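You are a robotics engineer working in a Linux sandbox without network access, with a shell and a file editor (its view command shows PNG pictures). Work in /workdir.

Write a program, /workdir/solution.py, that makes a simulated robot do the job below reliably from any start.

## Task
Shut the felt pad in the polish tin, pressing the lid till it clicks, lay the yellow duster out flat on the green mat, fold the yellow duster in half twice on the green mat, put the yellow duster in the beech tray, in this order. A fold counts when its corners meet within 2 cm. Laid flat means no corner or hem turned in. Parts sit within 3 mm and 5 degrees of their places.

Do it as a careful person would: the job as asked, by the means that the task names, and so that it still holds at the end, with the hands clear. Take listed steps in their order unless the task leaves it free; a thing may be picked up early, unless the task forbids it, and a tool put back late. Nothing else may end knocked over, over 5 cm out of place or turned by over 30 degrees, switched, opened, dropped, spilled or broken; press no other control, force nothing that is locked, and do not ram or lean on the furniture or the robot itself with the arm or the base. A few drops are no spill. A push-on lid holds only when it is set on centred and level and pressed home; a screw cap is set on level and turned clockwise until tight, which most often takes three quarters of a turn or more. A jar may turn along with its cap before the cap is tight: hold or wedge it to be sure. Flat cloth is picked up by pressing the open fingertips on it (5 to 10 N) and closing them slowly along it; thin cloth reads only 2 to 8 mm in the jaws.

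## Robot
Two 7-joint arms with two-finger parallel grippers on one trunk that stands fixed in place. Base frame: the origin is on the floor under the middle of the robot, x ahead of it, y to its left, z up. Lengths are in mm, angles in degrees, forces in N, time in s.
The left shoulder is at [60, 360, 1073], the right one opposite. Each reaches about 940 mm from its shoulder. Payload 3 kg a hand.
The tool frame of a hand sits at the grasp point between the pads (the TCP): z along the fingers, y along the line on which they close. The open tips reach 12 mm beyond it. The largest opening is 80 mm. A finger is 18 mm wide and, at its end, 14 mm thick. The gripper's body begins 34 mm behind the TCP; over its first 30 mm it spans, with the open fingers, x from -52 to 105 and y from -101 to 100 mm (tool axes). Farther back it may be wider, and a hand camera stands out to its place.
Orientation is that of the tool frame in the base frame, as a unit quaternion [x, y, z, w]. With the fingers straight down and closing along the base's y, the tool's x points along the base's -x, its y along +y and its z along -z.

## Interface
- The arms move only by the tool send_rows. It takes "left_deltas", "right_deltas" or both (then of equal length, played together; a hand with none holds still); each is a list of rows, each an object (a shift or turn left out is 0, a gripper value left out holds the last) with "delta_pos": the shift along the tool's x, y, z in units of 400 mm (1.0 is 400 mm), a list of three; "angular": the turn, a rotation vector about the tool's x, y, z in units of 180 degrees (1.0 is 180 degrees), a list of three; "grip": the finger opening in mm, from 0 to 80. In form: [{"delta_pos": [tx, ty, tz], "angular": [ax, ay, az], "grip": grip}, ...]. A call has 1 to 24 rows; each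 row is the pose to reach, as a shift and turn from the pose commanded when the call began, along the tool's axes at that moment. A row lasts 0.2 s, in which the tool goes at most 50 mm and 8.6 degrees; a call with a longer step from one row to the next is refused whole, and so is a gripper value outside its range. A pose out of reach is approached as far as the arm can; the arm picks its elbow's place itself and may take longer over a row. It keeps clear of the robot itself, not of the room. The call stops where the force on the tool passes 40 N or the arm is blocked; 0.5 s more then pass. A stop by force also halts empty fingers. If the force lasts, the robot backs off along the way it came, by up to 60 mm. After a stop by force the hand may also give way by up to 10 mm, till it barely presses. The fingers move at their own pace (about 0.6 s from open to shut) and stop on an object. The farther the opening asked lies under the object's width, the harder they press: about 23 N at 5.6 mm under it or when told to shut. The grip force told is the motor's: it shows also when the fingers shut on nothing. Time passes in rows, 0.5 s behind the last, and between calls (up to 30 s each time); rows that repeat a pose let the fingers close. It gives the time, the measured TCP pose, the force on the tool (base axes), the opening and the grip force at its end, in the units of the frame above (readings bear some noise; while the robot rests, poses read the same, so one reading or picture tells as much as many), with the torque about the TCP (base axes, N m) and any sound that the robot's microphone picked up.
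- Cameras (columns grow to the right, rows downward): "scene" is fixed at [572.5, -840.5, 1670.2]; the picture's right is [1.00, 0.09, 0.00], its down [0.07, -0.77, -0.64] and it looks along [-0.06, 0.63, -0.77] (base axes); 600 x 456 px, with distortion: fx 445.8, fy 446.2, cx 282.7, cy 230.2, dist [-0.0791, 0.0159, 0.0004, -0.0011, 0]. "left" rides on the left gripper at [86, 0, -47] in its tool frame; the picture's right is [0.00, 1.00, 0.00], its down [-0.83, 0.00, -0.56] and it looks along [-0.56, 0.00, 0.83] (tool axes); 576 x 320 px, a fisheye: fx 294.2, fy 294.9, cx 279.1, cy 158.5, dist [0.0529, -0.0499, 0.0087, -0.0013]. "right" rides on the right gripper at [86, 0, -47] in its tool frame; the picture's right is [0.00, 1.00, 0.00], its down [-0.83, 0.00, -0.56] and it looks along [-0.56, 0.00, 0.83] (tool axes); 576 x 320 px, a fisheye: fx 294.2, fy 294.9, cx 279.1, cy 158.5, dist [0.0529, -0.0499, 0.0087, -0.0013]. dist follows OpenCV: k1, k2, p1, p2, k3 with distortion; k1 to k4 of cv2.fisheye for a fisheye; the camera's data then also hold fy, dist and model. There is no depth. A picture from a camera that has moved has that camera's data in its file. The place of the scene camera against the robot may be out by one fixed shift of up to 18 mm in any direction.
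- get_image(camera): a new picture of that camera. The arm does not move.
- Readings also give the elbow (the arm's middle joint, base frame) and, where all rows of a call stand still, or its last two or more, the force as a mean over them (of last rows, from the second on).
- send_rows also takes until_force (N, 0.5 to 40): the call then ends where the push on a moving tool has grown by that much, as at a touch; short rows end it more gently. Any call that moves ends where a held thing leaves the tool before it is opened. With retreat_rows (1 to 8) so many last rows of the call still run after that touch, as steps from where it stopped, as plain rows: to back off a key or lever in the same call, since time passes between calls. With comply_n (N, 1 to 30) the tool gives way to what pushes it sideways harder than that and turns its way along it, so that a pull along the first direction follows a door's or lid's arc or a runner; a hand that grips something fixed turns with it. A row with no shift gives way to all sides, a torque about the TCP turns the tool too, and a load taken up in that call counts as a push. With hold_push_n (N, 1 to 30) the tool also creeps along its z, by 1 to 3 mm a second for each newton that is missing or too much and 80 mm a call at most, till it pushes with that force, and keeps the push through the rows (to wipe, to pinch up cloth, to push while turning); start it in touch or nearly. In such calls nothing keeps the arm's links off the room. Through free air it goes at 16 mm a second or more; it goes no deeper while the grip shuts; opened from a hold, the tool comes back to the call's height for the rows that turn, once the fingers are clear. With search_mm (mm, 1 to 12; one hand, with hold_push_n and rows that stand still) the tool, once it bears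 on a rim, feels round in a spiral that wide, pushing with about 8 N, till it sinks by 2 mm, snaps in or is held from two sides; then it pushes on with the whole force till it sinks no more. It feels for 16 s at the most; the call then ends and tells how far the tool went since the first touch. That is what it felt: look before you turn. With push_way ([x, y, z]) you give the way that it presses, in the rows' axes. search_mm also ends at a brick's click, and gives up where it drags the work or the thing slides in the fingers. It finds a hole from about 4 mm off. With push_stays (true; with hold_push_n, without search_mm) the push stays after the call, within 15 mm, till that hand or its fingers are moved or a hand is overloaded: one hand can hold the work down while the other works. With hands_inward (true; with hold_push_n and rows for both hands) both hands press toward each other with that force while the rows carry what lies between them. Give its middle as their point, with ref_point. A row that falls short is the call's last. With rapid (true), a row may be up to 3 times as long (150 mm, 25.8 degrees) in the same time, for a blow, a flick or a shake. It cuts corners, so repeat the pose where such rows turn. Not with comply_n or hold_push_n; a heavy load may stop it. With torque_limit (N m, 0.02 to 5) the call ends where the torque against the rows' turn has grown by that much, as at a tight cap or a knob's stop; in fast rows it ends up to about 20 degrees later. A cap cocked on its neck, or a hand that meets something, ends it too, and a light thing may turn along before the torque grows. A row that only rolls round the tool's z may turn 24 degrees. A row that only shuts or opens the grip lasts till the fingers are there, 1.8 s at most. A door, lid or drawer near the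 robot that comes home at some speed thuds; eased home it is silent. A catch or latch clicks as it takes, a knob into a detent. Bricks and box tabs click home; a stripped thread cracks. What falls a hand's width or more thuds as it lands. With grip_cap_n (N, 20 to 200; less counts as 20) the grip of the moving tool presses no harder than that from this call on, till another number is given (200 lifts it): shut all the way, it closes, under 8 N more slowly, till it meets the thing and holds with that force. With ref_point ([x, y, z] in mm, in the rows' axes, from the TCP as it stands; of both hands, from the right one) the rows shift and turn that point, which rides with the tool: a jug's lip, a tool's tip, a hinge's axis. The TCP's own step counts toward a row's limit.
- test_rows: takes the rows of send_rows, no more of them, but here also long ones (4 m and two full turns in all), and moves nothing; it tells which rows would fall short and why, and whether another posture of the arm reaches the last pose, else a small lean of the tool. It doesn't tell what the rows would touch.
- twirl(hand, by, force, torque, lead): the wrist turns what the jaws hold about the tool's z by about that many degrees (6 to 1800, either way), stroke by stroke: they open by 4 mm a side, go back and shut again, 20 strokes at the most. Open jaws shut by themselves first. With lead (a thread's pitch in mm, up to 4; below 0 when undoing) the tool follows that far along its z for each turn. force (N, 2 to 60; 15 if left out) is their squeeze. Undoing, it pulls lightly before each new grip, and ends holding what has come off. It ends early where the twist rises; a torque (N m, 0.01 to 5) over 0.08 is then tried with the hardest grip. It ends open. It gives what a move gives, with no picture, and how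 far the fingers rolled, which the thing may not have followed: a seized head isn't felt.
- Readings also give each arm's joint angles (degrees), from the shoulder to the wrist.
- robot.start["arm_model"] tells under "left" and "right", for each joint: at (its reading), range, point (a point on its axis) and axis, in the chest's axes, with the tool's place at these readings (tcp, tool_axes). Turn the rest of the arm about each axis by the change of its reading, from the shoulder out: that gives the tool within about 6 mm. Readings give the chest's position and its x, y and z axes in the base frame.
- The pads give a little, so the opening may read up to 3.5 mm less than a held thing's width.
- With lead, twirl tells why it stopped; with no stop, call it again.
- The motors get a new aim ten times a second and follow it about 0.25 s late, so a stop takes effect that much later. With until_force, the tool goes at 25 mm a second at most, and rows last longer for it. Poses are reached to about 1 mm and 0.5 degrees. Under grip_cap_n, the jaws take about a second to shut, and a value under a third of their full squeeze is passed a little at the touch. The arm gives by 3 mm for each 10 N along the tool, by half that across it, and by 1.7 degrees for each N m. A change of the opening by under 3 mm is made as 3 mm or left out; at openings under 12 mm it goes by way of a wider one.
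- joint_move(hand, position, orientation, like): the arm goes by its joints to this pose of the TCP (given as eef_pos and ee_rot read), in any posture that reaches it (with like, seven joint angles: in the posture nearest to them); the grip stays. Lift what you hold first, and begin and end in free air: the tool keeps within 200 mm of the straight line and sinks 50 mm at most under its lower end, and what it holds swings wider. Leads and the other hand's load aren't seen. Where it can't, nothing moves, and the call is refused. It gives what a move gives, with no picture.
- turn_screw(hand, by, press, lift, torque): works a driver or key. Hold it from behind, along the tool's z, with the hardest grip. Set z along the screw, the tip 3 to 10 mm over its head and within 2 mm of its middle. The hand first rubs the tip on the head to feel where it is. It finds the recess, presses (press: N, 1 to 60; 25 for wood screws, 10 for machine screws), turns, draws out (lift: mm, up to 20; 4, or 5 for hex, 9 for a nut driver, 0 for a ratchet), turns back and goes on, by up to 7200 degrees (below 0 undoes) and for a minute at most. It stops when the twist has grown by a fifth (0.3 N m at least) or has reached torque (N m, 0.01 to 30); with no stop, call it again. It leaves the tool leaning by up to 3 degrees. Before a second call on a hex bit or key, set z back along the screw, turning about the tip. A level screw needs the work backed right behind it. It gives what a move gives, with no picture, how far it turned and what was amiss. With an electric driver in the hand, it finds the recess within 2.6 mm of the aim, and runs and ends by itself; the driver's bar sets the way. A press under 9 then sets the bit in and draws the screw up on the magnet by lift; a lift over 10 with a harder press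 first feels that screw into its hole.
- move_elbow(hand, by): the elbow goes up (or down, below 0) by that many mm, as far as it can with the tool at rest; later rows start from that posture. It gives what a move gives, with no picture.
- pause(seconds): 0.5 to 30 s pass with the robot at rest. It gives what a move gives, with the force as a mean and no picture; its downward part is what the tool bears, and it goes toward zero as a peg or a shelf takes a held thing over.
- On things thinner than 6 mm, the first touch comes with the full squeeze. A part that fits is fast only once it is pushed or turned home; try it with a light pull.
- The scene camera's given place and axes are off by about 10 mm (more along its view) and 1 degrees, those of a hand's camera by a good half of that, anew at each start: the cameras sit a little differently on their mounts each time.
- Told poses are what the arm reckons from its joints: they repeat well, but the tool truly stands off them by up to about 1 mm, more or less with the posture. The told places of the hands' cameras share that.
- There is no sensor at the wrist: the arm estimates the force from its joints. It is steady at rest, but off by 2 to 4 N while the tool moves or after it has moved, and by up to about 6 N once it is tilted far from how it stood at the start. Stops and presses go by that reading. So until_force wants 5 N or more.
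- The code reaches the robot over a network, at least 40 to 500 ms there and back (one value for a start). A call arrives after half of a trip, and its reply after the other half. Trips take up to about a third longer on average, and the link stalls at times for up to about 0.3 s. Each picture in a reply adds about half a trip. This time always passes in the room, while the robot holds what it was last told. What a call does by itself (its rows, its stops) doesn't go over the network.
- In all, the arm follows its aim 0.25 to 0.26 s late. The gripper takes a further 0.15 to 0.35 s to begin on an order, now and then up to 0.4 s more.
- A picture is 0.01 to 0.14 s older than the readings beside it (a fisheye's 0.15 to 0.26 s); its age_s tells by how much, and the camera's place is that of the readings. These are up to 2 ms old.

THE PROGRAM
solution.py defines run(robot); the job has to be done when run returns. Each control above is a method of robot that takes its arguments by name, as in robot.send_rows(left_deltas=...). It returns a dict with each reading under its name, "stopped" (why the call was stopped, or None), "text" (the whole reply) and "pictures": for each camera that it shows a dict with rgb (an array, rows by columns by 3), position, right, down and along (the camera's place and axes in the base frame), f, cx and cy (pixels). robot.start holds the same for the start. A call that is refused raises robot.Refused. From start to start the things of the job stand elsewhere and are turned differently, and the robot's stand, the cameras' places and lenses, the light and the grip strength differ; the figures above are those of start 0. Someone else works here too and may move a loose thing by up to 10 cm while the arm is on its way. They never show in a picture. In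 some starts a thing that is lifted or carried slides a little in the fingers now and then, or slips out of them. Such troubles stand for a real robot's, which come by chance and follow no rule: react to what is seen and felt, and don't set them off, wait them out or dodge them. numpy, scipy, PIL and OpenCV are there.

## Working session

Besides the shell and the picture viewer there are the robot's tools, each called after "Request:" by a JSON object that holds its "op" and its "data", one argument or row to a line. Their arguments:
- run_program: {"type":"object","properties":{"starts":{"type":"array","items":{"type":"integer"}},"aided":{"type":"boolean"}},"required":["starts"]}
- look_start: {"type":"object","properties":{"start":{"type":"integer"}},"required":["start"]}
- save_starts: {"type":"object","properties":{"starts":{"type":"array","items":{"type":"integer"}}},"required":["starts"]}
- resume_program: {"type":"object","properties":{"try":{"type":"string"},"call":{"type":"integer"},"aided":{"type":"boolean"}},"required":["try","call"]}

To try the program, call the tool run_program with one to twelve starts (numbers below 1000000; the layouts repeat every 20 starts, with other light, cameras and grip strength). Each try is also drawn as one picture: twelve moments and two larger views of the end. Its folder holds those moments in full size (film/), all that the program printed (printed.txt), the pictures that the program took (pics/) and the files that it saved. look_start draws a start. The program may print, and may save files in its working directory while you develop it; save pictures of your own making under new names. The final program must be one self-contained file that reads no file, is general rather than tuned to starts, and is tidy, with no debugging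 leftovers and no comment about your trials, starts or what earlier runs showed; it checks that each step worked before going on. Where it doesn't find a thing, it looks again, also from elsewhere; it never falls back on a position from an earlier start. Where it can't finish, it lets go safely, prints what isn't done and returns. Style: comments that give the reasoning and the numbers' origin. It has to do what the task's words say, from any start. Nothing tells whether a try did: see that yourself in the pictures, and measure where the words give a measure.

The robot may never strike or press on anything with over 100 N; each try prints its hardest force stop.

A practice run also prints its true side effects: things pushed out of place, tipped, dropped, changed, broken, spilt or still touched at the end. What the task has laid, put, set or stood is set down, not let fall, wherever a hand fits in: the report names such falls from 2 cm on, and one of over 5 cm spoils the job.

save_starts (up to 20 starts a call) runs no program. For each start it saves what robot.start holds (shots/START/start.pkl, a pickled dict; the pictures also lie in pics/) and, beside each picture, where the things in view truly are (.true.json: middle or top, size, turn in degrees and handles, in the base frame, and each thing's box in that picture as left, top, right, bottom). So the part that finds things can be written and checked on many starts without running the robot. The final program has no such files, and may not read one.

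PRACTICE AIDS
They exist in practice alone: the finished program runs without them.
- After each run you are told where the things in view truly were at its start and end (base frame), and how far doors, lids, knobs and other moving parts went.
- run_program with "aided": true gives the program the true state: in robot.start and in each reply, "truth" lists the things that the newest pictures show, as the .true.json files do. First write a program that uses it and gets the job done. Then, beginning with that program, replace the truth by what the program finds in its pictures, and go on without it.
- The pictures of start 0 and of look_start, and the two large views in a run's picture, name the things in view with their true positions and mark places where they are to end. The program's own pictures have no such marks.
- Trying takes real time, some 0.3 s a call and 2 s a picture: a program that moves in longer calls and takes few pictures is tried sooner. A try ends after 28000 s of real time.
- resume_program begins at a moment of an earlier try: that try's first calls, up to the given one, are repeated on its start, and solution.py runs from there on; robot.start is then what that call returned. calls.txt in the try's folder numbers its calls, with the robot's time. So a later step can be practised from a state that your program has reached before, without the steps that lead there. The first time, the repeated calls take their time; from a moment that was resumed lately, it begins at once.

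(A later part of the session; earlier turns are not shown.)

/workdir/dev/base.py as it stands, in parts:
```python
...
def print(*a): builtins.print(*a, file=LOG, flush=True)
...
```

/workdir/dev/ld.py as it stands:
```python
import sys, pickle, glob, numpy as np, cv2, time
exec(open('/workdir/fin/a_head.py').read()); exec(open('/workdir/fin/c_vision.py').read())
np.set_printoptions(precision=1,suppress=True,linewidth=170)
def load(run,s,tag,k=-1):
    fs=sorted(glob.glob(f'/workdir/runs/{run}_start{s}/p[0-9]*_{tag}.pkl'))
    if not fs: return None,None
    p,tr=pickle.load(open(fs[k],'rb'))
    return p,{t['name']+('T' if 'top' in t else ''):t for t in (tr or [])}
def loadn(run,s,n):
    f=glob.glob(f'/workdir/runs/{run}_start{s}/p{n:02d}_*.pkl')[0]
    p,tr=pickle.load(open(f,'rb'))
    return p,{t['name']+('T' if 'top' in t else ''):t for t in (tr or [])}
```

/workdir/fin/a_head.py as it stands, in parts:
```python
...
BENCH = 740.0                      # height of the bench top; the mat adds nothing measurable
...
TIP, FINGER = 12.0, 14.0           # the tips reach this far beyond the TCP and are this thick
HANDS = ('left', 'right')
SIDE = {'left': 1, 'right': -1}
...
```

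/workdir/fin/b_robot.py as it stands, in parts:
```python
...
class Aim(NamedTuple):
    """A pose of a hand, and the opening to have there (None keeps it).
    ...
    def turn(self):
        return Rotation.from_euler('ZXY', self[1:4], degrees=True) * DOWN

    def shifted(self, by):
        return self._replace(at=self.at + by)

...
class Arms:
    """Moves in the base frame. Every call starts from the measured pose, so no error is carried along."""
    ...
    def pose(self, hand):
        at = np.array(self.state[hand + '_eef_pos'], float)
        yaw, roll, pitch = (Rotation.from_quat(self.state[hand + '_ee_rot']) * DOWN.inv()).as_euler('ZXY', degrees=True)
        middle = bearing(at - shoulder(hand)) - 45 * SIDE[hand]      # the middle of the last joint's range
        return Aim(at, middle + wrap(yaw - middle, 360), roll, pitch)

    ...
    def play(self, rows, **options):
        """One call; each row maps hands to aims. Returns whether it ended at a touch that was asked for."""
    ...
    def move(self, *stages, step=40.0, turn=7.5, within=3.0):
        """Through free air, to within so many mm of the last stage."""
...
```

```bash
cd /workdir; cut -c1-220 runs/026_start4/log.txt | sed -n '55,140p'; echo; tail -22 runs/026_start10/log.txt | cut -c1-330; ls runs/026_start4/*.pkl
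```

```text
#78 t=114.7 approach/seek n=14  r [697.2, -421.5, 1079.2] F[1, 0, 0] o37.1   
#80 PIC p24_approach-seek right ([[449, 163, 741], [399, 227, 741], [692, 274, 743], [737, 204, 753]], 0.38, 776.0)
#81 t=119.3 close_look/travel n=13  r [823.3, -446.7, 818.5] F[-1, 1, 0] o37.1   
#83 PIC p25_approach-close_look right ([[449, 163, 741], [399, 227, 741], [692, 274, 743], [737, 204, 753]], 0.38, 776.0)
#84 t=124.4 approach/seek n=14  r [698.1, -419.3, 1079.7] F[0, 0, -1] o37.1   
#86 PIC p26_approach-seek right ([[449, 163, 741], [399, 227, 741], [692, 274, 743], [737, 204, 753]], 0.38, 776.0)
#87 t=129.0 close_look/travel n=13  r [823.1, -448.0, 818.2] F[0, 0, 1] o37.1   
#89 PIC p27_approach-close_look right ([[449, 163, 741], [399, 227, 741], [692, 274, 743], [737, 204, 753]], 0.38, 776.0)
#90 t=133.7 approach/seek n=14  r [696.6, -420.3, 1079.0] F[1, 0, 0] o37.1   
#92 PIC p28_approach-seek right ([[449, 163, 741], [399, 227, 741], [692, 274, 743], [737, 204, 753]], 0.38, 776.0)
#93 t=138.3 close_look/travel n=13  r [823.0, -445.2, 818.2] F[0, 1, 1] o37.1   
#95 PIC p29_approach-close_look right ([[449, 163, 741], [399, 227, 741], [692, 274, 743], [737, 204, 753]], 0.38, 776.0)
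#96 t=142.9 approach/seek n=14  r [698.8, -421.4, 1080.6] F[0, 1, 0] o37.1   
#98 PIC p30_approach-seek right ([[449, 163, 741], [399, 227, 741], [692, 274, 743], [737, 204, 753]], 0.38, 776.0)
#99 t=149.9 set_down/travel n=24  r [894.0, -194.5, 817.5] F[1, 0, 1] o37.1   
#100 t=150.7 free_right_hand/set_down n=1  r [892.1, -191.0, 783.3] F[0, 0, 1] o37.1   
#101 t=152.5 free_right_hand/set_down n=6 {'until_force': 7} r [893.3, -193.3, 762.5] F[-1, -1, 5] o37.1   
#102 t=154.3 set_down/release n=1 {'grip_cap_n': 40} r [893.4, -193.5, 762.5] F[0, 0, 1] o53.1   
#103 t=155.3 set_down/release n=2  r [892.6, -192.5, 813.9] F[0, -1, 1] o53.1   
#104 t=156.1 set_down/release n=1  r [893.2, -194.3, 819.2] F[0, 0, 0] o53.1   
#105 t=157.4 try_pad/take n=1 {'grip_cap_n': 40} r [893.2, -193.8, 818.6] F[1, 0, 0] o56.2   
#106 t=158.7 close_look/travel n=3  r [853.2, -187.1, 818.8] F[1, 0, 0] o56.2   
#108 PIC p31_approach-close_look right ([[449, 163, 741], [399, 227, 741], [692, 274, 743], [737, 204, 753]], 0.38, 776.0)
#109 t=161.1 take/travel n=3  r [893.0, -194.1, 817.5] F[0, 0, 0] o56.2   
#110 t=162.1 try_pad/take n=1  r [892.0, -193.9, 795.1] F[1, 0, -1] o56.2   
#111 t=162.8 try_pad/take n=1  r [892.8, -194.0, 794.1] F[2, 0, 0] o56.2   
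#112 t=165.0 try_pad/take n=8 {'until_force': 10} r [893.1, -194.1, 762.2] F[1, -2, 1] o56.2   
#113 t=166.9 try_pad/take n=1 {'grip_cap_n': 20} r [893.0, -193.9, 762.4] F[1, -1, 1] o37.4   
#114 t=170.1 close_look/travel n=13  r [777.8, -479.6, 818.1] F[1, -1, 1] o37.4   
#116 PIC p32_approach-close_look right ([[449, 163, 741], [399, 227, 741], [692, 274, 743], [737, 204, 753]], 0.38, 776.0)
#117 t=176.8 approach/seek n=24  r [701.5, -422.9, 1071.9] F[-1, -1, 0] o37.3   
#118 t=177.6 approach/seek n=1  r [697.6, -420.2, 1079.1] F[1, -1, -1] o37.3   
#120 PIC p33_approach-seek right ([[449, 163, 741], [399, 227, 741], [692, 274, 743], [737, 204, 753]], 0.38, 776.0)
#121 t=182.4 close_look/travel n=13  r [822.6, -447.3, 819.2] F[-1, 2, 1] o37.3   
#123 PIC p34_approach-close_look right ([[449, 163, 741], [399, 227, 741], [692, 274, 743], [737, 204, 753]], 0.38, 776.0)
#124 t=187.2 approach/seek n=14  r [697.6, -421.0, 1079.5] F[-1, 0, 0] o37.3   
#126 PIC p35_approach-seek right ([[449, 163, 741], [399, 227, 741], [692, 274, 743], [737, 204, 753]], 0.38, 776.0)
#127 t=191.7 close_look/travel n=13  r [824.0, -446.2, 819.2] F[0, 0, 2] o37.3   
#129 PIC p36_approach-close_look right ([[449, 163, 741], [399, 227, 741], [692, 274, 743], [737, 204, 753]], 0.38, 776.0)
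#130 t=196.4 approach/seek n=14  r [697.9, -420.4, 1078.6] F[2, 0, -1] o37.3   
#132 PIC p37_approach-seek right ([[449, 163, 741], [399, 227, 741], [692, 274, 743], [737, 204, 753]], 0.38, 776.0)
#133 t=200.9 close_look/travel n=13  r [822.9, -445.2, 818.1] F[-2, 1, 1] o37.3   
#135 PIC p38_approach-close_look right ([[449, 163, 741], [399, 227, 741], [692, 274, 743], [737, 204, 753]], 0.38, 776.0)
#136 t=205.5 approach/seek n=14  r [697.6, -421.5, 1079.5] F[0, -1, -1] o37.3   
#138 PIC p39_approach-seek right ([[449, 163, 741], [399, 227, 741], [692, 274, 743], [737, 204, 753]], 0.38, 776.0)
#139 t=210.2 close_look/travel n=13  r [824.0, -448.1, 818.2] F[0, 0, 0] o37.3   
#141 PIC p40_approach-close_look right ([[449, 163, 741], [399, 227, 741], [692, 274, 743], [737, 204, 753]], 0.38, 776.0)
#142 t=215.1 approach/seek n=14  r [697.2, -419.7, 1079.6] F[0, 0, 0] o37.4   
#144 PIC p41_approach-seek right ([[449, 163, 741], [399, 227, 741], [692, 274, 743], [737, 204, 753]], 0.38, 776.0)
#145 t=219.7 close_look/travel n=13  r [824.2, -445.3, 818.6] F[0, 0, 2] o37.4   
#147 PIC p42_approach-close_look right ([[449, 163, 741], [399, 227, 741], [692, 274, 743], [737, 204, 753]], 0.38, 776.0)
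#148 t=224.3 approach/seek n=14  r [698.8, -422.1, 1079.9] F[0, 1, 0] o37.4   
#150 PIC p43_approach-seek right ([[449, 163, 741], [399, 227, 741], [692, 274, 743], [737, 204, 753]], 0.38, 776.0)
#151 t=231.1 set_down/travel n=24  r [892.9, -194.3, 818.4] F[1, 0, 1] o37.4   
#152 t=232.1 free_right_hand/set_down n=1  r [891.8, -193.8, 782.4] F[0, 0, 0] o37.4   
#153 t=234.2 free_right_hand/set_down n=6 {'until_force': 7} r [893.1, -193.7, 762.5] F[-1, 0, 0] o37.4 stopped in row 6 (right hand): the force on the tool changed by as much as was asked; the commanded pose now lies on
#154 t=235.4 set_down/release n=1 {'grip_cap_n': 40} r [893.2, -193.7, 762.5] F[1, 0, 0] o53.4   
#155 t=236.5 set_down/release n=2  r [892.9, -194.2, 817.4] F[0, 0, 0] o53.4   
#156 t=237.8 try_pad/take n=1 {'grip_cap_n': 40} r [893.2, -193.8, 818.1] F[0, -1, 0] o56.3   
#157 t=239.4 close_look/travel n=3  r [852.6, -187.6, 817.4] F[0, 0, 0] o56.3   
#159 PIC p44_approach-close_look right ([[449, 163, 741], [399, 227, 741], [692, 274, 743], [737, 204, 753]], 0.38, 776.0)
#160 t=241.9 take/travel n=3  r [892.6, -194.1, 818.5] F[1, 0, 1] o56.3   
#161 t=242.8 try_pad/take n=1  r [892.2, -194.9, 793.8] F[0, -1, 0] o56.3   
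#162 t=243.7 try_pad/take n=1  r [892.3, -194.7, 795.4] F[0, 0, 1] o56.3   
#163 t=244.5 try_pad/take n=1  r [892.4, -193.8, 793.2] F[0, -1, 1] o56.3   
#164 t=246.7 try_pad/take n=8 {'until_force': 10} r [893.0, -194.5, 763.8] F[0, 0, 0] o56.3   
#165 t=248.7 try_pad/take n=1 {'grip_cap_n': 20} r [893.0, -194.6, 763.6] F[0, 0, 1] o37.1   
#166 t=251.9 close_look/travel n=13  r [776.8, -478.8, 817.7] F[2, 0, 1] o37.1   
#168 PIC p45_approach-close_look right ([[449, 163, 741], [399, 227, 741], [692, 274, 743], [737, 204, 753]], 0.38, 776.0)
#169 t=258.5 approach/seek n=24  r [702.5, -422.9, 1071.2] F[-1, 0, 0] o37.1   
#170 t=259.4 approach/seek n=1  r [698.0, -419.7, 1080.1] F[0, -1, 0] o37.1   
#172 PIC p46_approach-seek right ([[449, 163, 741], [399, 227, 741], [692, 274, 743], [737, 204, 753]], 0.38, 776.0)
#173 t=264.0 close_look/travel n=13  r [822.3, -447.3, 818.3] F[-1, 1, 0] o37.1   
#175 PIC p47_approach-close_look right ([[449, 163, 741], [399, 227, 741], [692, 274, 743], [737, 204, 753]], 0.38, 776.0)
#176 t=268.8 approach/seek n=14  r [697.3, -421.2, 1079.2] F[0, 0, 0] o37.1   
#178 PIC p48_approach-seek right ([[449, 163, 741], [399, 227, 741], [692, 274, 743], [737, 204, 753]], 0.38, 776.0)
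#179 t=273.4 close_look/travel n=13  r [823.5, -445.4, 818.4] F[0, 0, 0] o37.1   
#181 PIC p49_approach-close_look right ([[449, 163, 741], [399, 227, 741], [692, 274, 743], [737, 204, 753]], 0.38, 776.0)
#182 t=278.2 approach/seek n=14  r [698.1, -420.9, 1079.7] F[-1, 0, -1] o37.1   
#184 PIC p50_approach-seek right ([[449, 163, 741], [399, 227, 741], [692, 274, 743], [737, 204, 753]], 0.38, 776.0)
#185 t=282.8 close_look/travel n=13  r [823.2, -446.7, 819.0] F[-1, 1, 1] o37.1   
#187 PIC p51_approach-close_look right ([[449, 163, 741], [399, 227, 741], [692, 274, 743], [737, 204, 753]], 0.38, 776.0)
#188 t=287.5 approach/seek n=14  r [698.0, -422.4, 1079.5] F[0, 1, 0] o37.1   
#190 PIC p52_approach-seek right ([[449, 163, 741], [399, 227, 741], [692, 274, 743], [737, 204, 753]], 0.38, 776.0)
#191 t=292.0 close_look/travel n=13  r [823.2, -445.7, 818.9] F[-2, 2, 1] o37.1   
#193 PIC p53_approach-close_look right ([[449, 163, 741], [399, 227, 741], [692, 274, 743], [737, 204, 753]], 0.38, 776.0)

#243 t=407.1 bring_to_edge/see_duster n=8  l [427.9, -1.3, 1110.3] F[2, -1, 0] o80.1   
#245 PIC p55_bring_to_edge-see_duster left ([[557, -68, 741], [553, -67, 744], [248, -75, 743], [252, -73, 741]], 0.51, 757.0)
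#246 t=413.6 fold_twice/hook n=14  l [314.8, 51.1, 830.8] F[1, 0, 1] o56.1 r [313.5, -60.5, 829.1] F[2, 2, 2] o56.4   
#247 t=416.0 fold_twice/hook n=7  l [239.5, 50.2, 749.6] F[0, -1, 0] o56.1 r [240.2, -58.7, 750.4] F[0, 1, 1] o56.4   
#248 t=417.1 fold_twice/hook n=1  l [240.6, 50.1, 750.0] F[0, 0, 1] o56.1 r [239.9, -60.3, 750.0] F[1, 1, 1] o56.4   
#249 t=418.1 fold_twice/hook n=1  l [240.2, 50.0, 749.9] F[0, 0, 1] o56.1 r [240.6, -58.8, 748.8] F[1, 1, 1] o56.4   
#250 t=419.4 fold_twice/hook n=7  l [242.4, 50.1, 749.9] F[0, 0, 1] o56.1 r [247.2, -58.8, 748.6] F[-1, 2, 1] o56.4   ["left hand out of reach, approached as far as the arm can: row 2 (row 2: the arm would meet the robot's body; short by 5.0 mm and 0.0 degrees)"]
#251 t=420.4 fold_twice/hook n=2  l [242.3, 50.1, 749.9] F[0, 0, 1] o56.1 r [256.6, -59.1, 749.4] F[-2, 1, 1] o56.4   ["left hand out of reach, approached as far as the arm can: row 1 (row 1: the arm would meet the robot's body; short by 11.0 mm and 0.0 degrees)"]
#252 t=421.4 fold_twice/hook n=2  l [242.3, 50.1, 749.9] F[0, 0, 1] o56.1 r [260.5, -59.2, 749.3] F[0, 2, 1] o56.4   ["left hand out of reach, approached as far as the arm can: row 1 (row 1: the arm would meet the robot's body; short by 11.0 mm and 0.0 degrees)"]
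#253 t=422.8 let_go n=1 {'grip_cap_n': 40} l [242.4, 50.1, 749.9] F[0, 0, 1] o39.9 r [260.5, -59.3, 749.4] F[0, 2, 2] o40.5   
#254 t=424.9 let_go n=4  l [242.1, 50.9, 879.2] F[1, 1, -1] o39.9 r [260.7, -60.0, 880.9] F[1, 1, 0] o40.5   
#255 t=428.5 slide_tray/see_tray n=14  r [404.9, -321.2, 1110.9] F[1, 3, -1] o80.1   
#257 PIC p56_slide_tray-see_tray right ([[557, -68, 741], [553, -67, 744], [248, -75, 743], [252, -73, 741]], 0.51, 757.0)
#258 t=433.5 put_back/slide_tray n=10  r [404.8, -207.7, 784.1] F[1, 1, 1] o25.5   
#259 t=435.6 put_back/slide_tray n=6 {'until_force': 10} r [405.6, -207.7, 763.2] F[-1, 1, 2] o25.5   
#260 t=437.0 put_back/slide_tray n=1 {'grip_cap_n': 40} r [405.6, -207.6, 763.4] F[0, 0, 1] o6.0   
#261 t=438.0 put_back/slide_tray n=1  r [403.7, -192.6, 763.4] F[0, -2, 3] o6.0   
#262 t=439.5 slide_tray/release n=1 {'grip_cap_n': 40} r [403.7, -192.6, 763.4] F[0, 0, 0] o21.9   
#263 t=440.7 slide_tray/release n=2  r [403.7, -192.2, 817.4] F[-1, 1, -2] o21.9   
#264 t=443.3 see_tray/stand_aside n=8  l [478.9, 94.9, 1011.0] F[0, -1, 0] o39.9   
#265 t=446.5 slide_tray/see_tray n=9  r [405.8, -305.8, 1109.8] F[0, 1, -1] o79.8   
#267 PIC p57_slide_tray-see_tray right ([[557, -68, 741], [553, -67, 744], [248, -75, 743], [252, -73, 741]], 0.51, 757.0)
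runs/026_start4/p01_survey.pkl
runs/026_start4/p02_survey.pkl
runs/026_start4/p03_survey.pkl
runs/026_start4/p04_survey.pkl
runs/026_start4/p05_survey.pkl
runs/026_start4/p06_survey.pkl
runs/026_start4/p07_survey.pkl
runs/026_start4/p08_survey.pkl
runs/026_start4/p09_survey.pkl
runs/026_start4/p10_survey.pkl
runs/026_start4/p11_survey.pkl
runs/026_start4/p12_survey.pkl
runs/026_start4/p13_put_pad_in_tin-see_tray.pkl
runs/026_start4/p14_put_pad_in_tin-seek.pkl
runs/026_start4/p15_put_pad_in_tin-seek.pkl
runs/026_start4/p16_put_pad_in_tin-seek.pkl
runs/026_start4/p17_approach-close_look.pkl
runs/026_start4/p18_approach-close_look.pkl
runs/026_start4/p19_approach-close_look.pkl
runs/026_start4/p20_approach-seek.pkl
runs/026_start4/p21_approach-close_look.pkl
runs/026_start4/p22_approach-seek.pkl
runs/026_start4/p23_approach-close_look.pkl
runs/026_start4/p24_approach-seek.pkl
runs/026_start4/p25_approach-close_look.pkl
runs/026_start4/p26_approach-seek.pkl
runs/026_start4/p27_approach-close_look.pkl
runs/026_start4/p28_approach-seek.pkl
runs/026_start4/p29_approach-close_look.pkl
runs/026_start4/p30_approach-seek.pkl
runs/026_start4/p31_approach-close_look.pkl
runs/026_start4/p32_approach-close_look.pkl
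runs/026_start4/p33_approach-seek.pkl
runs/026_start4/p34_approach-close_look.pkl
runs/026_start4/p35_approach-seek.pkl
runs/026_start4/p36_approach-close_look.pkl
runs/026_start4/p37_approach-seek.pkl
runs/026_start4/p38_approach-close_look.pkl
runs/026_start4/p39_approach-seek.pkl
runs/026_start4/p40_approach-close_look.pkl
runs/026_start4/p41_approach-seek.pkl
runs/026_start4/p42_approach-close_look.pkl
runs/026_start4/p43_approach-seek.pkl
runs/026_start4/p44_approach-close_look.pkl
runs/026_start4/p45_approach-close_look.pkl
runs/026_start4/p46_approach-seek.pkl
runs/026_start4/p47_approach-close_look.pkl
runs/026_start4/p48_approach-seek.pkl
runs/026_start4/p49_approach-close_look.pkl
runs/026_start4/p50_approach-seek.pkl
runs/026_start4/p51_approach-close_look.pkl
runs/026_start4/p52_approach-seek.pkl
runs/026_start4/p53_approach-close_look.pkl
runs/026_start4/p54_approach-seek.pkl
runs/026_start4/p55_approach-close_look.pkl
runs/026_start4/p56_approach-seek.pkl
runs/026_start4/p57_approach-close_look.pkl
runs/026_start4/p58_approach-close_look.pkl
runs/026_start4/p59_approach-seek.pkl
runs/026_start4/p60_approach-close_look.pkl
runs/026_start4/p61_approach-seek.pkl
runs/026_start4/p62_approach-close_look.pkl
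runs/026_start4/p63_approach-seek.pkl
runs/026_start4/p64_approach-close_look.pkl
runs/026_start4/p65_approach-seek.pkl
runs/026_start4/p66_approach-close_look.pkl
runs/026_start4/p67_approach-seek.pkl
runs/026_start4/p68_approach-close_look.pkl
runs/026_start4/p69_approach-seek.pkl
```

```bash
cd /workdir; cat > /tmp/v1.py <<'E'
exec(open('/workdir/dev/ld.py').read())
from PIL import Image
ims=[]
for n in (17,18,19,20,21,23):
    p,tr=loadn('026',4,n)
    ims.append(p['rgb'])
    print(n,p['position'],{k:v.get('middle',v.get('top')) for k,v in tr.items() if 'tin' in k or 'pad' in k or 'lid' in k})
a=np.vstack([np.hstack(ims[i:i+2]) for i in (0,2,4)])
Image.fromarray(np.uint8(a)).save('viz/a.png')
E
python /tmp/v1.py
```

```text
17 [ 915.9 -275.   891.4] {'polish tin': None, 'felt pad': None, 'red tin lid': None}
18 [ 903.  -193.4  901.9] {'polish tin': None, 'felt pad': None, 'red tin lid': None}
19 [ 825.5 -488.1  901. ] {'polish tin': None, 'felt pad': None, 'red tin lid': None}
20 [ 620.9 -419.3 1141.9] {'polish tin': None, 'felt pad': None, 'red tin lid': None}
21 [ 814.  -496.6  901. ] {'polish tin': None, 'felt pad': None, 'red tin lid': None}
23 [ 814.9 -496.   902.2] {'polish tin': None, 'felt pad': None, 'red tin lid': None}
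```

View /workdir/viz/a.png

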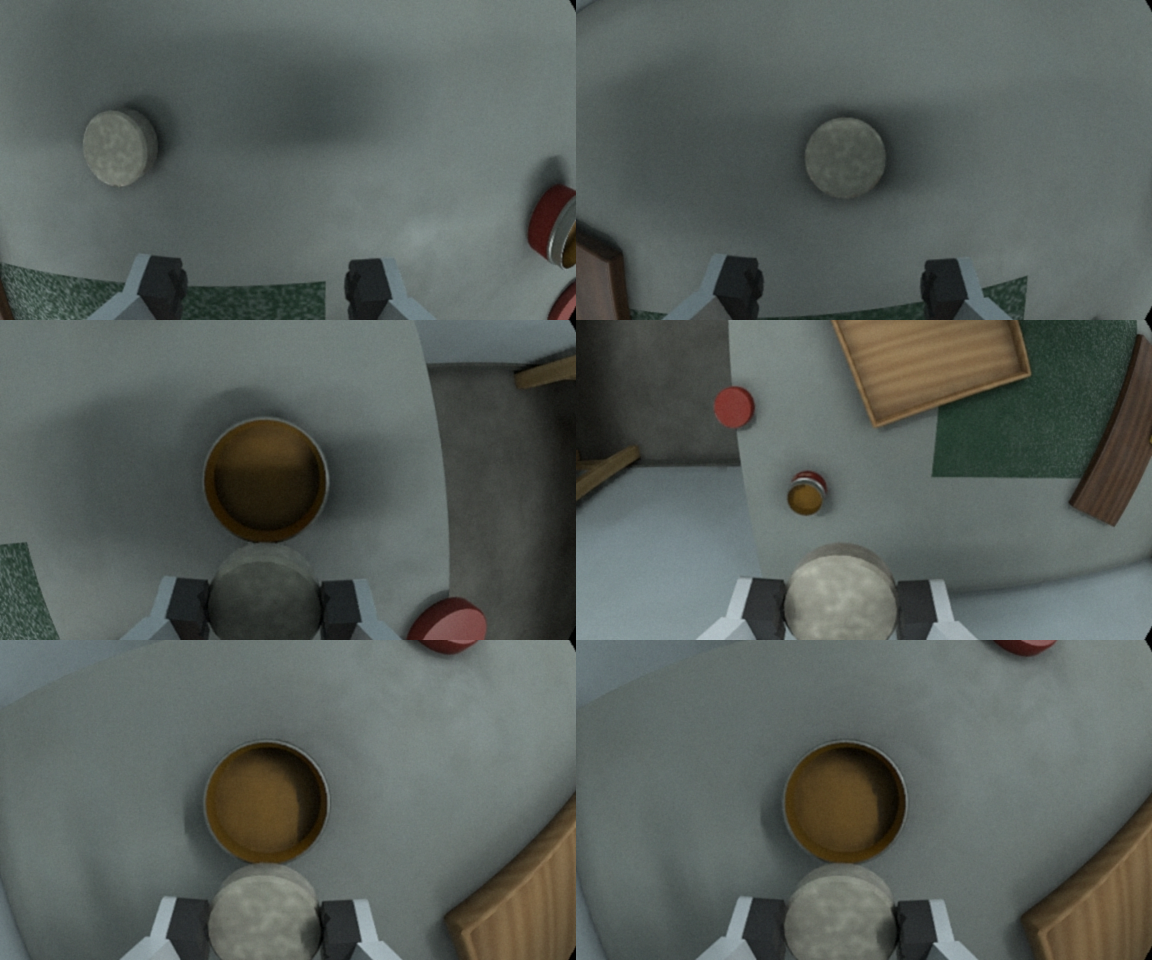

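```bash
cd /workdir; cat > /tmp/v1.py <<'E'
exec(open('/workdir/dev/ld.py').read())
p,tr=loadn('026',4,20)
for k,v in tr.items(): print(k,{a:b for a,b in v.items() if a not in ('own_corners',)})
E
python /tmp/v1.py | cut -c1-400; cat runs/026_start4/printed.txt | head -20; ls runs/026_start4 | grep -v pkl; sed -n '/#22[0-9] /,/#245/p' runs/026_start10/log.txt | cut -c1-250
```

```text
polish tin {'name': 'polish tin', 'centre': [816.0, -485.0, 760.0], 'size': [56.0, 56.0, 41.0], 'yaw': -64.0, 'tilt': 0, 'foot_top_z': [740.0, 781.0]}
felt pad {'name': 'felt pad', 'centre': [702.0, -419.0, 1068.0], 'size': [40.0, 40.0, 17.0], 'yaw': -35.0, 'tilt': 20, 'foot_top_z': [1050.0, 1085.0]}
red tin lid {'name': 'red tin lid', 'centre': [689.0, -585.0, 748.0], 'size': [59.0, 58.0, 16.0], 'yaw': 69.0, 'tilt': 0, 'foot_top_z': [740.0, 756.0]}
yellow duster {'name': 'yellow duster', 'centre': [569.0, 218.0, 755.0], 'corners': [[433.0, 274.0, 751.0], [411.0, 171.0, 741.0], [707.0, 164.0, 763.0], [724.0, 268.0, 756.0]], 'top_z': 776.0, 'lies_open': 0.38}
green matT {'name': 'green mat', 'top': [588.0, -100.0, 740.0], 'size': [400.0, 420.0], 'yaw': -90.0}
beech trayT {'name': 'beech tray', 'top': [566.0, -324.0, 746.0], 'size': [222.0, 222.0], 'yaw': -69.0}
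raised ash panel {'name': 'raised ash panel', 'centre': [683.0, 385.0, 808.0], 'size': [106.0, 121.0, 14.0], 'yaw': -90.0, 'tilt': 90, 'foot_top_z': [748.0, 869.0]}
oak end rail {'name': 'oak end rail', 'centre': [468.0, 500.0, 750.0], 'size': [36.0, 146.0, 20.0], 'yaw': -85.0, 'tilt': 0, 'foot_top_z': [740.0, 760.0]}
oak double grooved rail {'name': 'oak double grooved rail', 'centre': [468.0, 430.0, 750.0], 'size': [36.0, 146.0, 20.0], 'yaw': -88.0, 'tilt': 0, 'foot_top_z': [740.0, 760.0]}
beech tray {'name': 'beech tray', 'centre': [566.0, -324.0, 753.0], 'size': [236.0, 236.0, 26.0], 'yaw': -69.0, 'tilt': 0, 'foot_top_z': [740.0, 766.0]}
polished walnut board {'name': 'polished walnut board', 'centre': [705.0, 117.0, 750.0], 'size': [170.0, 360.0, 20.0], 'yaw': -109.0, 'tilt': 0, 'foot_top_z': [740.0, 760.0]}
Trying again: the empty tin does not stay in one place.
Trying again: the empty tin does not stay in one place.
Trying again: the empty tin does not stay in one place.
Stopped: the empty tin does not stay in one place. Not done: put the pad in the tin, shut the tin, clear the mat, lay the duster flat, fold it once, fold it again, put it in the tray, put back what was moved aside.
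calls.txt
film
film.png
log.txt
pics
printed.txt
solution.py
#220 PIC p52_fold_once-see_duster left ([[387, 143, 741], [687, 109, 743], [655, -198, 741], [353, -156, 741]], 0.99, 750.0)
#221 t=355.5 pinch/land n=10  l [534.0, 104.9, 784.1] F[0, 0, 0] o44.4 r [506.1, -154.3, 783.8] F[1, 2, -1] o44.4   
#222 t=357.1 pinch/land n=4  l [533.8, 103.4, 754.1] F[1, 0, 2] o44.4 r [505.4, -155.7, 754.3] F[0, 1, 2] o44.1   
#223 t=363.5 pinch/press n=4 {'hold_push_n': 7} l [534.6, 102.4, 754.0] F[1, 1, 7] o3.3 r [505.8, -155.3, 754.0] F[-1, 2, 6] o2.4   
#224 t=364.8 fold_once/pinch n=2  l [534.3, 102.5, 754.4] F[2, 0, 3] o3.0 r [505.7, -155.4, 754.0] F[0, 3, 4] o2.4   
#225 t=368.4 fold_once n=14  l [662.4, 107.1, 913.0] F[-1, 0, 0] o3.0 r [661.8, -153.9, 913.4] F[0, 2, 0] o2.4   
#226 t=372.5 fold_once n=16  l [412.4, 105.6, 760.0] F[1, 0, 2] o3.0 r [411.3, -155.3, 759.9] F[1, 1, 1] o2.4   
#227 t=374.8 fold_once n=7  l [396.4, 105.6, 809.3] F[0, 0, -1] o30.0 r [397.8, -154.2, 809.9] F[-1, 2, 0] o30.3   
#228 t=377.8 see_duster/stand_aside n=10  r [479.3, -424.8, 1009.7] F[0, 2, -1] o30.3   
#229 t=380.6 fold_twice/see_duster n=9  l [487.4, -21.6, 1110.8] F[0, 0, 1] o80.1   
#231 PIC p53_fold_twice-see_duster left ([[541, 133, 741], [540, 130, 745], [542, -179, 743], [539, -175, 741]], 0.51, 757.0)
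#232 t=386.2 slide/land n=15  l [470.5, -22.4, 786.0] F[0, 0, 1] o80.1   
#233 t=387.9 slide/land n=4  l [471.0, -24.4, 756.1] F[1, 0, 1] o80.1   
#234 t=391.7 slide/press n=15 {'hold_push_n': 5} l [392.4, -0.2, 754.5] F[2, -1, 3] o80.1   
#235 t=393.0 bring_to_edge/slide n=2  l [392.5, 0.1, 812.8] F[1, 0, 0] o80.1   
#236 t=395.4 bring_to_edge/see_duster n=8  l [427.5, 0.3, 1110.5] F[2, 0, -1] o80.1   
#238 PIC p54_bring_to_edge-see_duster left ([[554, -63, 741], [550, -63, 745], [244, -81, 743], [248, -78, 741]], 0.51, 757.0)
#239 t=400.0 slide/land n=9  l [390.1, -1.4, 786.0] F[0, -1, 0] o80.1   
#240 t=401.6 slide/land n=4  l [389.0, -1.5, 755.9] F[1, 0, 2] o80.1   
#241 t=403.3 slide/press n=4 {'hold_push_n': 5} l [396.3, 0.4, 754.5] F[-1, -1, 4] o80.1   
#242 t=404.7 bring_to_edge/slide n=2  l [395.5, 0.8, 813.0] F[1, 0, 0] o80.1   
#243 t=407.1 bring_to_edge/see_duster n=8  l [427.9, -1.3, 1110.3] F[2, -1, 0] o80.1   
#245 PIC p55_bring_to_edge-see_duster left ([[557, -68, 741], [553, -67, 744], [248, -75, 743], [252, -73, 741]], 0.51, 757.0)
```

```bash
cd /workdir; grep -n "def hook" -A45 dev/lib3.py dev/lib5.py | cut -c1-230 | head -150
```

```text
dev/lib5.py:3:def hook(b, ys, ex, phi, lean=12, W=56, deep=12, x1=-9, pics=True):
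dev/lib5.py-4-    """ys: hand -> y. ex: table edge x."""
dev/lib5.py-5-    yd = V(np.cos(np.radians(phi)), 0, np.sin(np.radians(phi)))
dev/lib5.py-6-    sgn = dict(SG); R = {k: Ry(-phi) * tool(-sgn[k] * 90, -lean * (1 if k == 'left' else .7)) for k in ys}
dev/lib5.py-7-    def at(x, z, w, g=None): return {k: (V(ex + x, y, 740 + z) + yd * w / 2 - R[k].apply([0, 0, 12]), R[k], w if g is None else g) for k, y in ys.items()}
dev/lib5.py-8-    k0 = list(ys)[-1]
dev/lib5.py-9-    b.go(**at(40, 70, W)); b.go(step=20, **seq(at(-34, 25, W), at(-34, -deep, W))); show2(b, ys, 'pre')
dev/lib5.py-10-    if pics: snap(b, k0, 'edge0')
dev/lib5.py-11-    b.go(step=4, **at(x1, -deep, W)); show2(b, ys, 'in')
dev/lib5.py-12-    if pics: snap(b, k0, 'edge1')
dev/lib5.py-13-    b.go(step=3, **seq(at(-2, 4, W), at(4, 11, W))); show2(b, ys, 'up')
dev/lib5.py-14-    if pics: snap(b, k0, 'edge2')
dev/lib5.py-15-    rows = [at(4, 11, w) for w in np.linspace(W, 13, 8)] + [at(4, 11, 4, 0)] * 3
dev/lib5.py-16-    b.send(seq(*rows), grip_cap_n=40); show2(b, ys, 'closed')
dev/lib5.py-17-    if pics: snap(b, k0, 'edge3')
dev/lib5.py-18-    return R
dev/lib5.py-19-def fold2(b, y0, OV=14, PHI=22, back=30, pics=True):
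dev/lib5.py-20-    mat = flat(W0['green mattop']['top']); ex = mat[0] - 235
dev/lib5.py-21-    oc = duster(); mL, mR = (oc[0] + oc[1]) / 2, (oc[3] + oc[2]) / 2; e = unit(mR - mL); n = perp(e); m = (mL + mR) / 2; Lh = np.linalg.norm(mR - mL) / 2
dev/lib5.py-22-    rel('fold1', -e, n, True)
dev/lib5.py-23-    c = m - 72 * n; goal = V(ex - OV + Lh, y0)
dev/lib5.py-24-    press(b, 'left', c, 746, tool(ang(n))); glide(b, 'left', goal, tool(-90)); rise(b, ['left'], 60)
dev/lib5.py-25-    view(b, 'left', goal + V(-60, 0), -90, 1060, 'over'); b.last['truth'] = b.truth; st(b, 'over')
dev/lib5.py-26-    oc = duster(); yo = (oc[2][1] + oc[3][1]) / 2; xf = (oc[0][0] + oc[1][0]) / 2; yf = (oc[0][1] + oc[1][1]) / 2
dev/lib5.py-27-    ys = {'left': yo + 122, 'right': yo + 17}
dev/lib5.py-28-    b.go(left=([ex + 120, ys['left'] + 30, 900], tool(-90))); b.go(right=([ex + 120, ys['right'] - 30, 900], tool(90)))
dev/lib5.py-29-    R = hook(b, ys, ex, PHI, pics=pics)
dev/lib5.py-30-    sgn = dict(SG)
dev/lib5.py-31-    def at(x, z, phi, g=0): return {k: (V(x, ys[k] + sgn[k] * 2.5 + (yf - yo) * (x - ex) / 300, z), Ry(-phi) * tool(-sgn[k] * 90, -12 if k == 'left' else -8.4), g) for k in H}
dev/lib5.py-32-    b.go(step=10, **at(ex + 20, 800, PHI)); say('   ov', int(ex - oc[2][0]), int(ex - oc[3][0]), 'lifted', cz(b)[2:], grips(b, H)); snap(b, 'right', 'liftR')
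dev/lib5.py-33-    xe = xf - back
dev/lib5.py-34-    b.go(step=20, **seq(at(ex + 70, 850, PHI / 2), at(xf - 160, 860, 0), at(xf - 90, 840, -10), at(xe - 8, 795, -20), at(xe, 770, -20))); st(b, 'down2'); snap(b, 'left', 'downL'); show2(b, H, 'down')
dev/lib5.py-35-    b.go(step=10, **seq(at(xe + 7, 772, -20, 20), at(xe + 22, 785, -20, 30), at(xe + 35, 830, -15, 30)))
dev/lib5.py-36-    look2(b, V(xf - 75, goal[1]), 'fold2'); st(b, 'fold2'); rel('fold2', V(1, 0), V(0, -1))
dev/lib5.py-37-def transfer(b, y0, OV=16, PHI=22, mode=0, pics=True):
dev/lib5.py-38-    mat = flat(W0['green mattop']['top']); ex = mat[0] - 235
dev/lib5.py-39-    C = outline(lastpic(), pos('yellow duster')); a0 = (cv2.minAreaRect(np.float32(C[:, :2]))[2] + 45) % 90 - 45
dev/lib5.py-40-    c = pos('yellow duster'); b.go(left=([c[0], c[1] + 400, 1050],))
dev/lib5.py-41-    q = np.array(W0['yellow duster']['corners']); front = max((flat(p) - c) @ dirn(a0 + 180) for p in q)
dev/lib5.py-42-    b.go(right=(c + Z * 900, tool(a0 + 90))); press(b, 'right', c, 760, tool(a0 + 90), 60); glide(b, 'right', V(ex - OV + front, y0), tool(90)); rise(b, ['right'], 60)
dev/lib5.py-43-    view(b, 'right', V(ex + 60, y0), 90, 1060, 'packet'); rel('slid', V(1, 0), V(0, -1))
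dev/lib5.py-44-    y = pos('yellow duster')[1]
dev/lib5.py-45-    hook(b, {'right': y}, ex, PHI, 0, pics=pics)
dev/lib5.py-46-    b.go(step=10, right=(V(ex + 20, y, 800), None, 0)); print('   carry', grips(b, ['right']))
dev/lib5.py-47-    b.go(step=20, right=[(V(ex + 90, y, 900), tool(90), 0), (V(ex + 100, y, 950),)]); say('   hang', cz(b), grips(b, ['right'])); b.pic('scene')
dev/lib5.py-48-    tc, ta = tray(); u = dirn(ta - 90)
```

```bash
cd /workdir; grep -rhoE "\(row [0-9]+: [^;)]*" runs/*/log.txt runs/*/printed.txt 2>/dev/null | sed -E 's/row [0-9]+/row/' | sort | uniq -c | sort -rn | head; sed -n 244,253p runs/026_start10/calls.txt | cut -c1-300; ls runs | grep start10; ls runs/026_start10/pics | tail -3
```

```text
     64 (row: the arm would meet the robot's body
     52 (row: the arm is stretched
     43 (row: the arm would meet the other arm
     13 (row: joint 4 at its end (1 is at the shoulder
      5 (row: joint 5 at its end (1 is at the shoulder
      1 (row: joint 4, 5 at its end (1 is at the shoulder
      1 (row: joint 1, 6 at its end (1 is at the shoulder
      1 (row: joint 1, 4, 6 at its end (1 is at the shoulder
244 408.4 s pause
245 408.8 s get_image
246 413.6 s send_rows
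247 416.0 s send_rows
248 417.1 s send_rows
249 418.1 s send_rows
250 419.4 s send_rows
251 420.4 s send_rows
252 421.4 s send_rows
253 422.8 s send_rows
005_start10
007_start10
008_start10
009_start10
011_start10
012_start10
013_start10
017_start10
022_start10
025_start10
026_start10
300_right.png
310_right.json
310_right.png
```

```bash
cd /workdir; cat > dev/x1.py <<'E'
def run(robot):
    np.set_printoptions(precision=1, suppress=True, linewidth=170)
    A = Arms(robot); A.state = robot.pause(seconds=0.5)
    edge = 248.0
    def show(tag):
        s = A.state
        print(tag, *[f"{h[0]} {s[h+'_eef_pos']} el {s[h+'_elbow']} q {s[h+'_joint angles']}" for h in HANDS], sep='\n    ')
        for l in s['text'].split('\n'):
            if 'short' in l: print('   !!', l[:200])
    ys = {'left': 49, 'right': -56}; leans = {'left': 12, 'right': 8.4}
    def stage(x, z, opening=56, roll=22):
        aims = {}
        for hand, y in ys.items():
            aim = Aim(np.array([edge + x, y, BENCH + z]), -90 * SIDE[hand], roll * SIDE[hand], -leans[hand])
            aims[hand] = aim.shifted(aim.turn().apply([0, SIDE[hand] * opening / 2, -TIP]))._replace(grip=opening)
        return aims
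    def test(tag, stages):
        rows = A.rows(stages, 45, 8)[:24]; kw = {}
        for hand in rows[0]:
            start = A.pose(hand); back = start.turn().inv()
            kw[hand + '_deltas'] = [{'delta_pos': list(back.apply(a.at - start.at) / 400), 'angular': list((back * a.turn()).as_rotvec() / np.pi)} for a in (r[hand] for r in rows)]
        print(tag, robot.test_rows(**kw)['text'][:700])
    show('start')
    ready = {hand: Aim(np.array([edge + 125, y + 30 * SIDE[hand], BENCH + 160]), -90 * SIDE[hand]) for hand, y in ys.items()}
    A.move(ready); show('ready')
    A.move(stage(45, 70)); show('45')
    seqs = [stage(-29, 25), stage(-29, -12), stage(-4, -12), stage(9, 11)]
    test('plain', seqs)
    A.move(stage(-29, 25)); show('-29,25')
    test('plain', seqs)
    for by in (40, -80):
        A.state = robot.move_elbow(hand='left', by=by); show(f'elbow {by}'); print(A.state['text'][:200])
        test('again', seqs)
E
sh dev/mk.sh fin/a_head.py fin/b_robot.py dev/x1.py; cat dev/mk.sh
```

```text
#!/bin/bash
cd /workdir; cat "$@" > solution.py; python3 -m py_compile solution.py
```

Request:
{"op": "resume_program", "data": {
  "try": "026_start10",
  "call": 245
}}

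```text
start 10: the program ran to its end; ended at 423 s after 10 calls; force stops 0; side effects: none; picture: runs/027_start10/film.png
truly, at the start (base frame, mm): polish tin middle [582.0, -373.0, 760.0], turned -51.0 degrees; felt pad middle [704.0, -296.0, 749.0], turned -123.0 degrees; red tin lid middle [755.0, -384.0, 748.0], turned 90.0 degrees; yellow duster middle [467.0, 292.0, 764.0], its own corners [[344.0, 233.0, 761.0], [297.0, 298.0, 759.0], [591.0, 354.0, 770.0], [639.0, 281.0, 761.0]], 37% lying open; green mat top [488.0, 0.0, 740.0], turned -90.0 degrees; beech tray top [407.0, -306.0, 746.0], turned -89.0 degrees; beech tray middle [407.0, -306.0, 753.0], turned -89.0 degrees; polished walnut board middle [490.0, 244.0, 750.0], turned -93.0 degrees; raised ash panel middle [583.0, 485.0, 808.0], turned -90.0 degrees; raised ash panel middle [513.0, 485.0, 808.0], turned -90.0 degrees
truly, at the end (base frame, mm): polish tin middle [583.0, -372.0, 760.0], turned -51.0 degrees; red tin lid middle [583.0, -372.0, 778.0], turned 80.0 degrees; yellow duster middle [400.0, 0.0, 743.0], its own corners [[557.0, -68.0, 741.0], [553.0, -67.0, 744.0], [248.0, -75.0, 743.0], [252.0, -73.0, 741.0]], 51% lying open; green mat top [488.0, 0.0, 740.0], turned -90.0 degrees; beech tray top [408.0, -322.0, 746.0], turned -90.0 degrees; beech tray middle [408.0, -322.0, 753.0], turned -90.0 degrees; polished walnut board middle [490.0, 244.0, 750.0], turned -93.0 degrees; oak end rail middle [368.0, 460.0, 750.0], turned -91.0 degrees
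start
    l [428.8, -1.4, 1110.5] el [136.0, 299.0, 1385.1] q [-6.3, 4.5, 57.2, 107.7, -15.8, 86.3, -35.2]
    r [479.5, -423.8, 1009.4] el [57.0, -307.1, 1395.0] q [-37.9, -19.0, 28.9, 146.3, 12.1, 50.9, -78.1]
ready
    l [372.7, 79.6, 899.9] el [91.0, 299.0, 1392.0] q [-8.4, -5.4, 51.6, 152.3, 7.6, 31.4, -53.6]
    r [372.3, -86.1, 899.2] el [77.8, -289.0, 1391.2] q [-19.2, -8.0, 62.6, 152.8, 13.2, 31.9, -58.3]
45
    l [315.4, 51.6, 831.3] el [182.1, 301.8, 1371.2] q [3.2, 11.1, 38.0, 151.4, -116.2, 12.1, 61.2]
    r [314.7, -58.7, 831.3] el [62.0, -202.0, 1358.9] q [-63.7, -18.7, 120.0, 166.6, -6.4, -15.2, -25.0]
plain every row is in reach
-29,25
    l [240.6, 51.9, 786.2] el [206.1, 283.0, 1355.0] q [7.5, 18.1, 43.8, 155.7, -123.9, 23.7, 76.5]
    r [240.8, -57.3, 786.5] el [16.0, -157.9, 1325.9] q [-60.5, -28.0, 132.6, 169.5, -1.8, -23.0, -11.9]
plain every row is in reach
elbow 40
    l [241.1, 51.8, 786.6] el [181.1, 261.1, 1360.0] q [25.3, 14.8, 27.4, 154.4, -126.0, 18.8, 82.3]
    r [240.9, -57.5, 786.3] el [17.0, -157.8, 1326.0] q [-60.9, -28.0, 132.7, 169.5, -2.1, -23.0, -12.0]
time: 419.6
left_eef_pos: [241.1, 51.8, 786.6]
left_ee_rot: [0.706, 0.675, 0.059, 0.206]
left_contact_force: [2.1, -0.4, 0.5]
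left_moment: [-0.11, 0.28, 0.06]
left_opening: 56.1
left_grasp_force: 0.0

again every row is in reach
elbow -80
    l [241.2, 52.0, 786.8] el [309.8, 402.1, 1279.0] q [-27.4, 44.5, 70.2, 160.1, -122.2, 48.2, 55.4]
    r [241.0, -57.3, 786.3] el [17.0, -157.8, 1326.0] q [-60.9, -28.0, 132.7, 169.5, -2.1, -23.0, -12.0]
time: 422.2
left_eef_pos: [241.2, 52.0, 786.8]
left_ee_rot: [0.707, 0.674, 0.06, 0.205]
left_contact_force: [0.7, -0.8, 0.5]
left_moment: [-0.08, 0.17, 0.14]
left_opening: 56.1
left_grasp_force: 0.3
l
again every row is in reach
```

```bash
cd /workdir; python - <<'E'
s=open('dev/x1.py').read()
i=s.index("    show('start')")
s=s[:i]+'''    show('start')
    seqs = [stage(-4, -12), stage(9, 11)]
    test('plain', seqs)
    A.play(A.rows([stage(-4, -12)], 4, 7)); show('in')
    test('plain', seqs)
    for by in (-30, -40):
        A.state = robot.move_elbow(hand='left', by=by); show(f'elbow {by}')
        test('again', seqs)
    A.play(A.rows([stage(-4, -12)], 4, 7)); show('in')
    A.play(A.rows([stage(3, 4), stage(9, 11)], 3, 7)); show('up')
'''
open('dev/x2.py','w').write(s)
E
sh dev/mk.sh fin/a_head.py fin/b_robot.py dev/x2.py
```

```text
(no output)
```

Request:
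{"op": "resume_program", "data": {
  "try": "026_start10",
  "call": 249
}}

```text
start 10: the program ran to its end; ended at 430 s after 10 calls; force stops 0; side effects: pk cloth is still touched; picture: runs/028_start10/film.png
truly, at the start (base frame, mm): polish tin middle [582.0, -373.0, 760.0], turned -51.0 degrees; felt pad middle [704.0, -296.0, 749.0], turned -123.0 degrees; red tin lid middle [755.0, -384.0, 748.0], turned 90.0 degrees; yellow duster middle [467.0, 292.0, 764.0], its own corners [[344.0, 233.0, 761.0], [297.0, 298.0, 759.0], [591.0, 354.0, 770.0], [639.0, 281.0, 761.0]], 37% lying open; green mat top [488.0, 0.0, 740.0], turned -90.0 degrees; beech tray top [407.0, -306.0, 746.0], turned -89.0 degrees; beech tray middle [407.0, -306.0, 753.0], turned -89.0 degrees; polished walnut board middle [490.0, 244.0, 750.0], turned -93.0 degrees; raised ash panel middle [583.0, 485.0, 808.0], turned -90.0 degrees; raised ash panel middle [513.0, 485.0, 808.0], turned -90.0 degrees
truly, at the end (base frame, mm): polish tin middle [583.0, -372.0, 760.0], turned -51.0 degrees; red tin lid middle [583.0, -372.0, 778.0], turned 80.0 degrees; yellow duster middle [401.0, 0.0, 743.0], its own corners [[557.0, -68.0, 741.0], [553.0, -67.0, 744.0], [256.0, -75.0, 754.0], [252.0, -71.0, 741.0]], 50% lying open; green mat top [488.0, 0.0, 740.0], turned -90.0 degrees; beech tray top [408.0, -322.0, 746.0], turned -90.0 degrees; polished walnut board middle [490.0, 244.0, 750.0], turned -93.0 degrees; beech tray middle [408.0, -322.0, 753.0], turned -90.0 degrees; oak end rail middle [368.0, 460.0, 750.0], turned -91.0 degrees
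start
    l [239.8, 50.1, 750.0] el [258.9, 283.1, 1319.8] q [5.6, 29.3, 44.3, 153.6, -127.9, 32.8, 76.6]
    r [240.6, -58.5, 748.9] el [20.1, -115.1, 1285.1] q [-68.6, -37.3, 141.2, 166.0, -4.4, -29.3, -6.4]
plain left hand would fall short: row 1 (row 1: the arm would meet the robot's body; short by 24.0 mm and 0.0 degrees; another posture of the arm reaches the last pose)
in
    l [242.1, 50.1, 750.0] el [259.9, 283.2, 1319.9] q [5.5, 29.3, 44.2, 153.4, -128.0, 32.6, 76.4]
    r [247.1, -58.7, 748.7] el [24.9, -114.1, 1285.1] q [-69.9, -37.5, 140.9, 165.6, -5.5, -29.5, -6.8]
   !! left hand out of reach, approached as far as the arm can: row 2 (row 2: the arm would meet the robot's body; short by 6.0 mm and 0.0 degrees)
plain left hand would fall short: row 1 (row 1: the arm would meet the robot's body; short by 23.0 mm and 0.0 degrees; another posture of the arm reaches the last pose)
elbow -30
    l [242.0, 50.3, 749.0] el [302.9, 331.9, 1290.0] q [-9.6, 38.9, 55.4, 155.2, -127.4, 42.2, 67.2]
    r [247.2, -58.6, 748.7] el [24.9, -114.1, 1285.1] q [-69.9, -37.5, 140.9, 165.6, -5.5, -29.5, -6.8]
again every row is in reach
elbow -40
    l [241.9, 49.9, 749.3] el [335.1, 383.1, 1247.2] q [-20.0, 49.8, 61.5, 156.8, -128.4, 51.8, 58.9]
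    r [247.5, -58.2, 748.8] el [25.9, -113.9, 1285.1] q [-70.0, -37.5, 140.9, 165.5, -5.5, -29.4, -6.8]
again left hand would fall short: row 1 (row 1: the arm would meet the robot's body; short by 21.0 mm and 0.0 degrees; another posture of the arm reaches the last pose)
in
    l [245.5, 50.1, 749.5] el [335.1, 385.1, 1248.0] q [-20.3, 49.6, 61.3, 156.6, -128.5, 51.3, 58.5]
    r [253.7, -58.4, 748.9] el [29.9, -113.0, 1285.0] q [-71.0, -37.6, 140.7, 165.1, -6.1, -29.2, -6.9]
   !! left hand out of reach, approached as far as the arm can: row 2 (row 2: the arm would meet the robot's body; short by 4.0 mm and 0.0 degrees)
up
    l [278.9, 51.3, 773.2] el [315.9, 404.2, 1270.1] q [-26.3, 45.2, 64.5, 155.6, -125.4, 45.0, 53.2]
    r [277.8, -57.7, 772.8] el [48.0, -134.1, 1309.0] q [-72.1, -32.3, 135.5, 165.4, -9.8, -25.9, -11.1]
```

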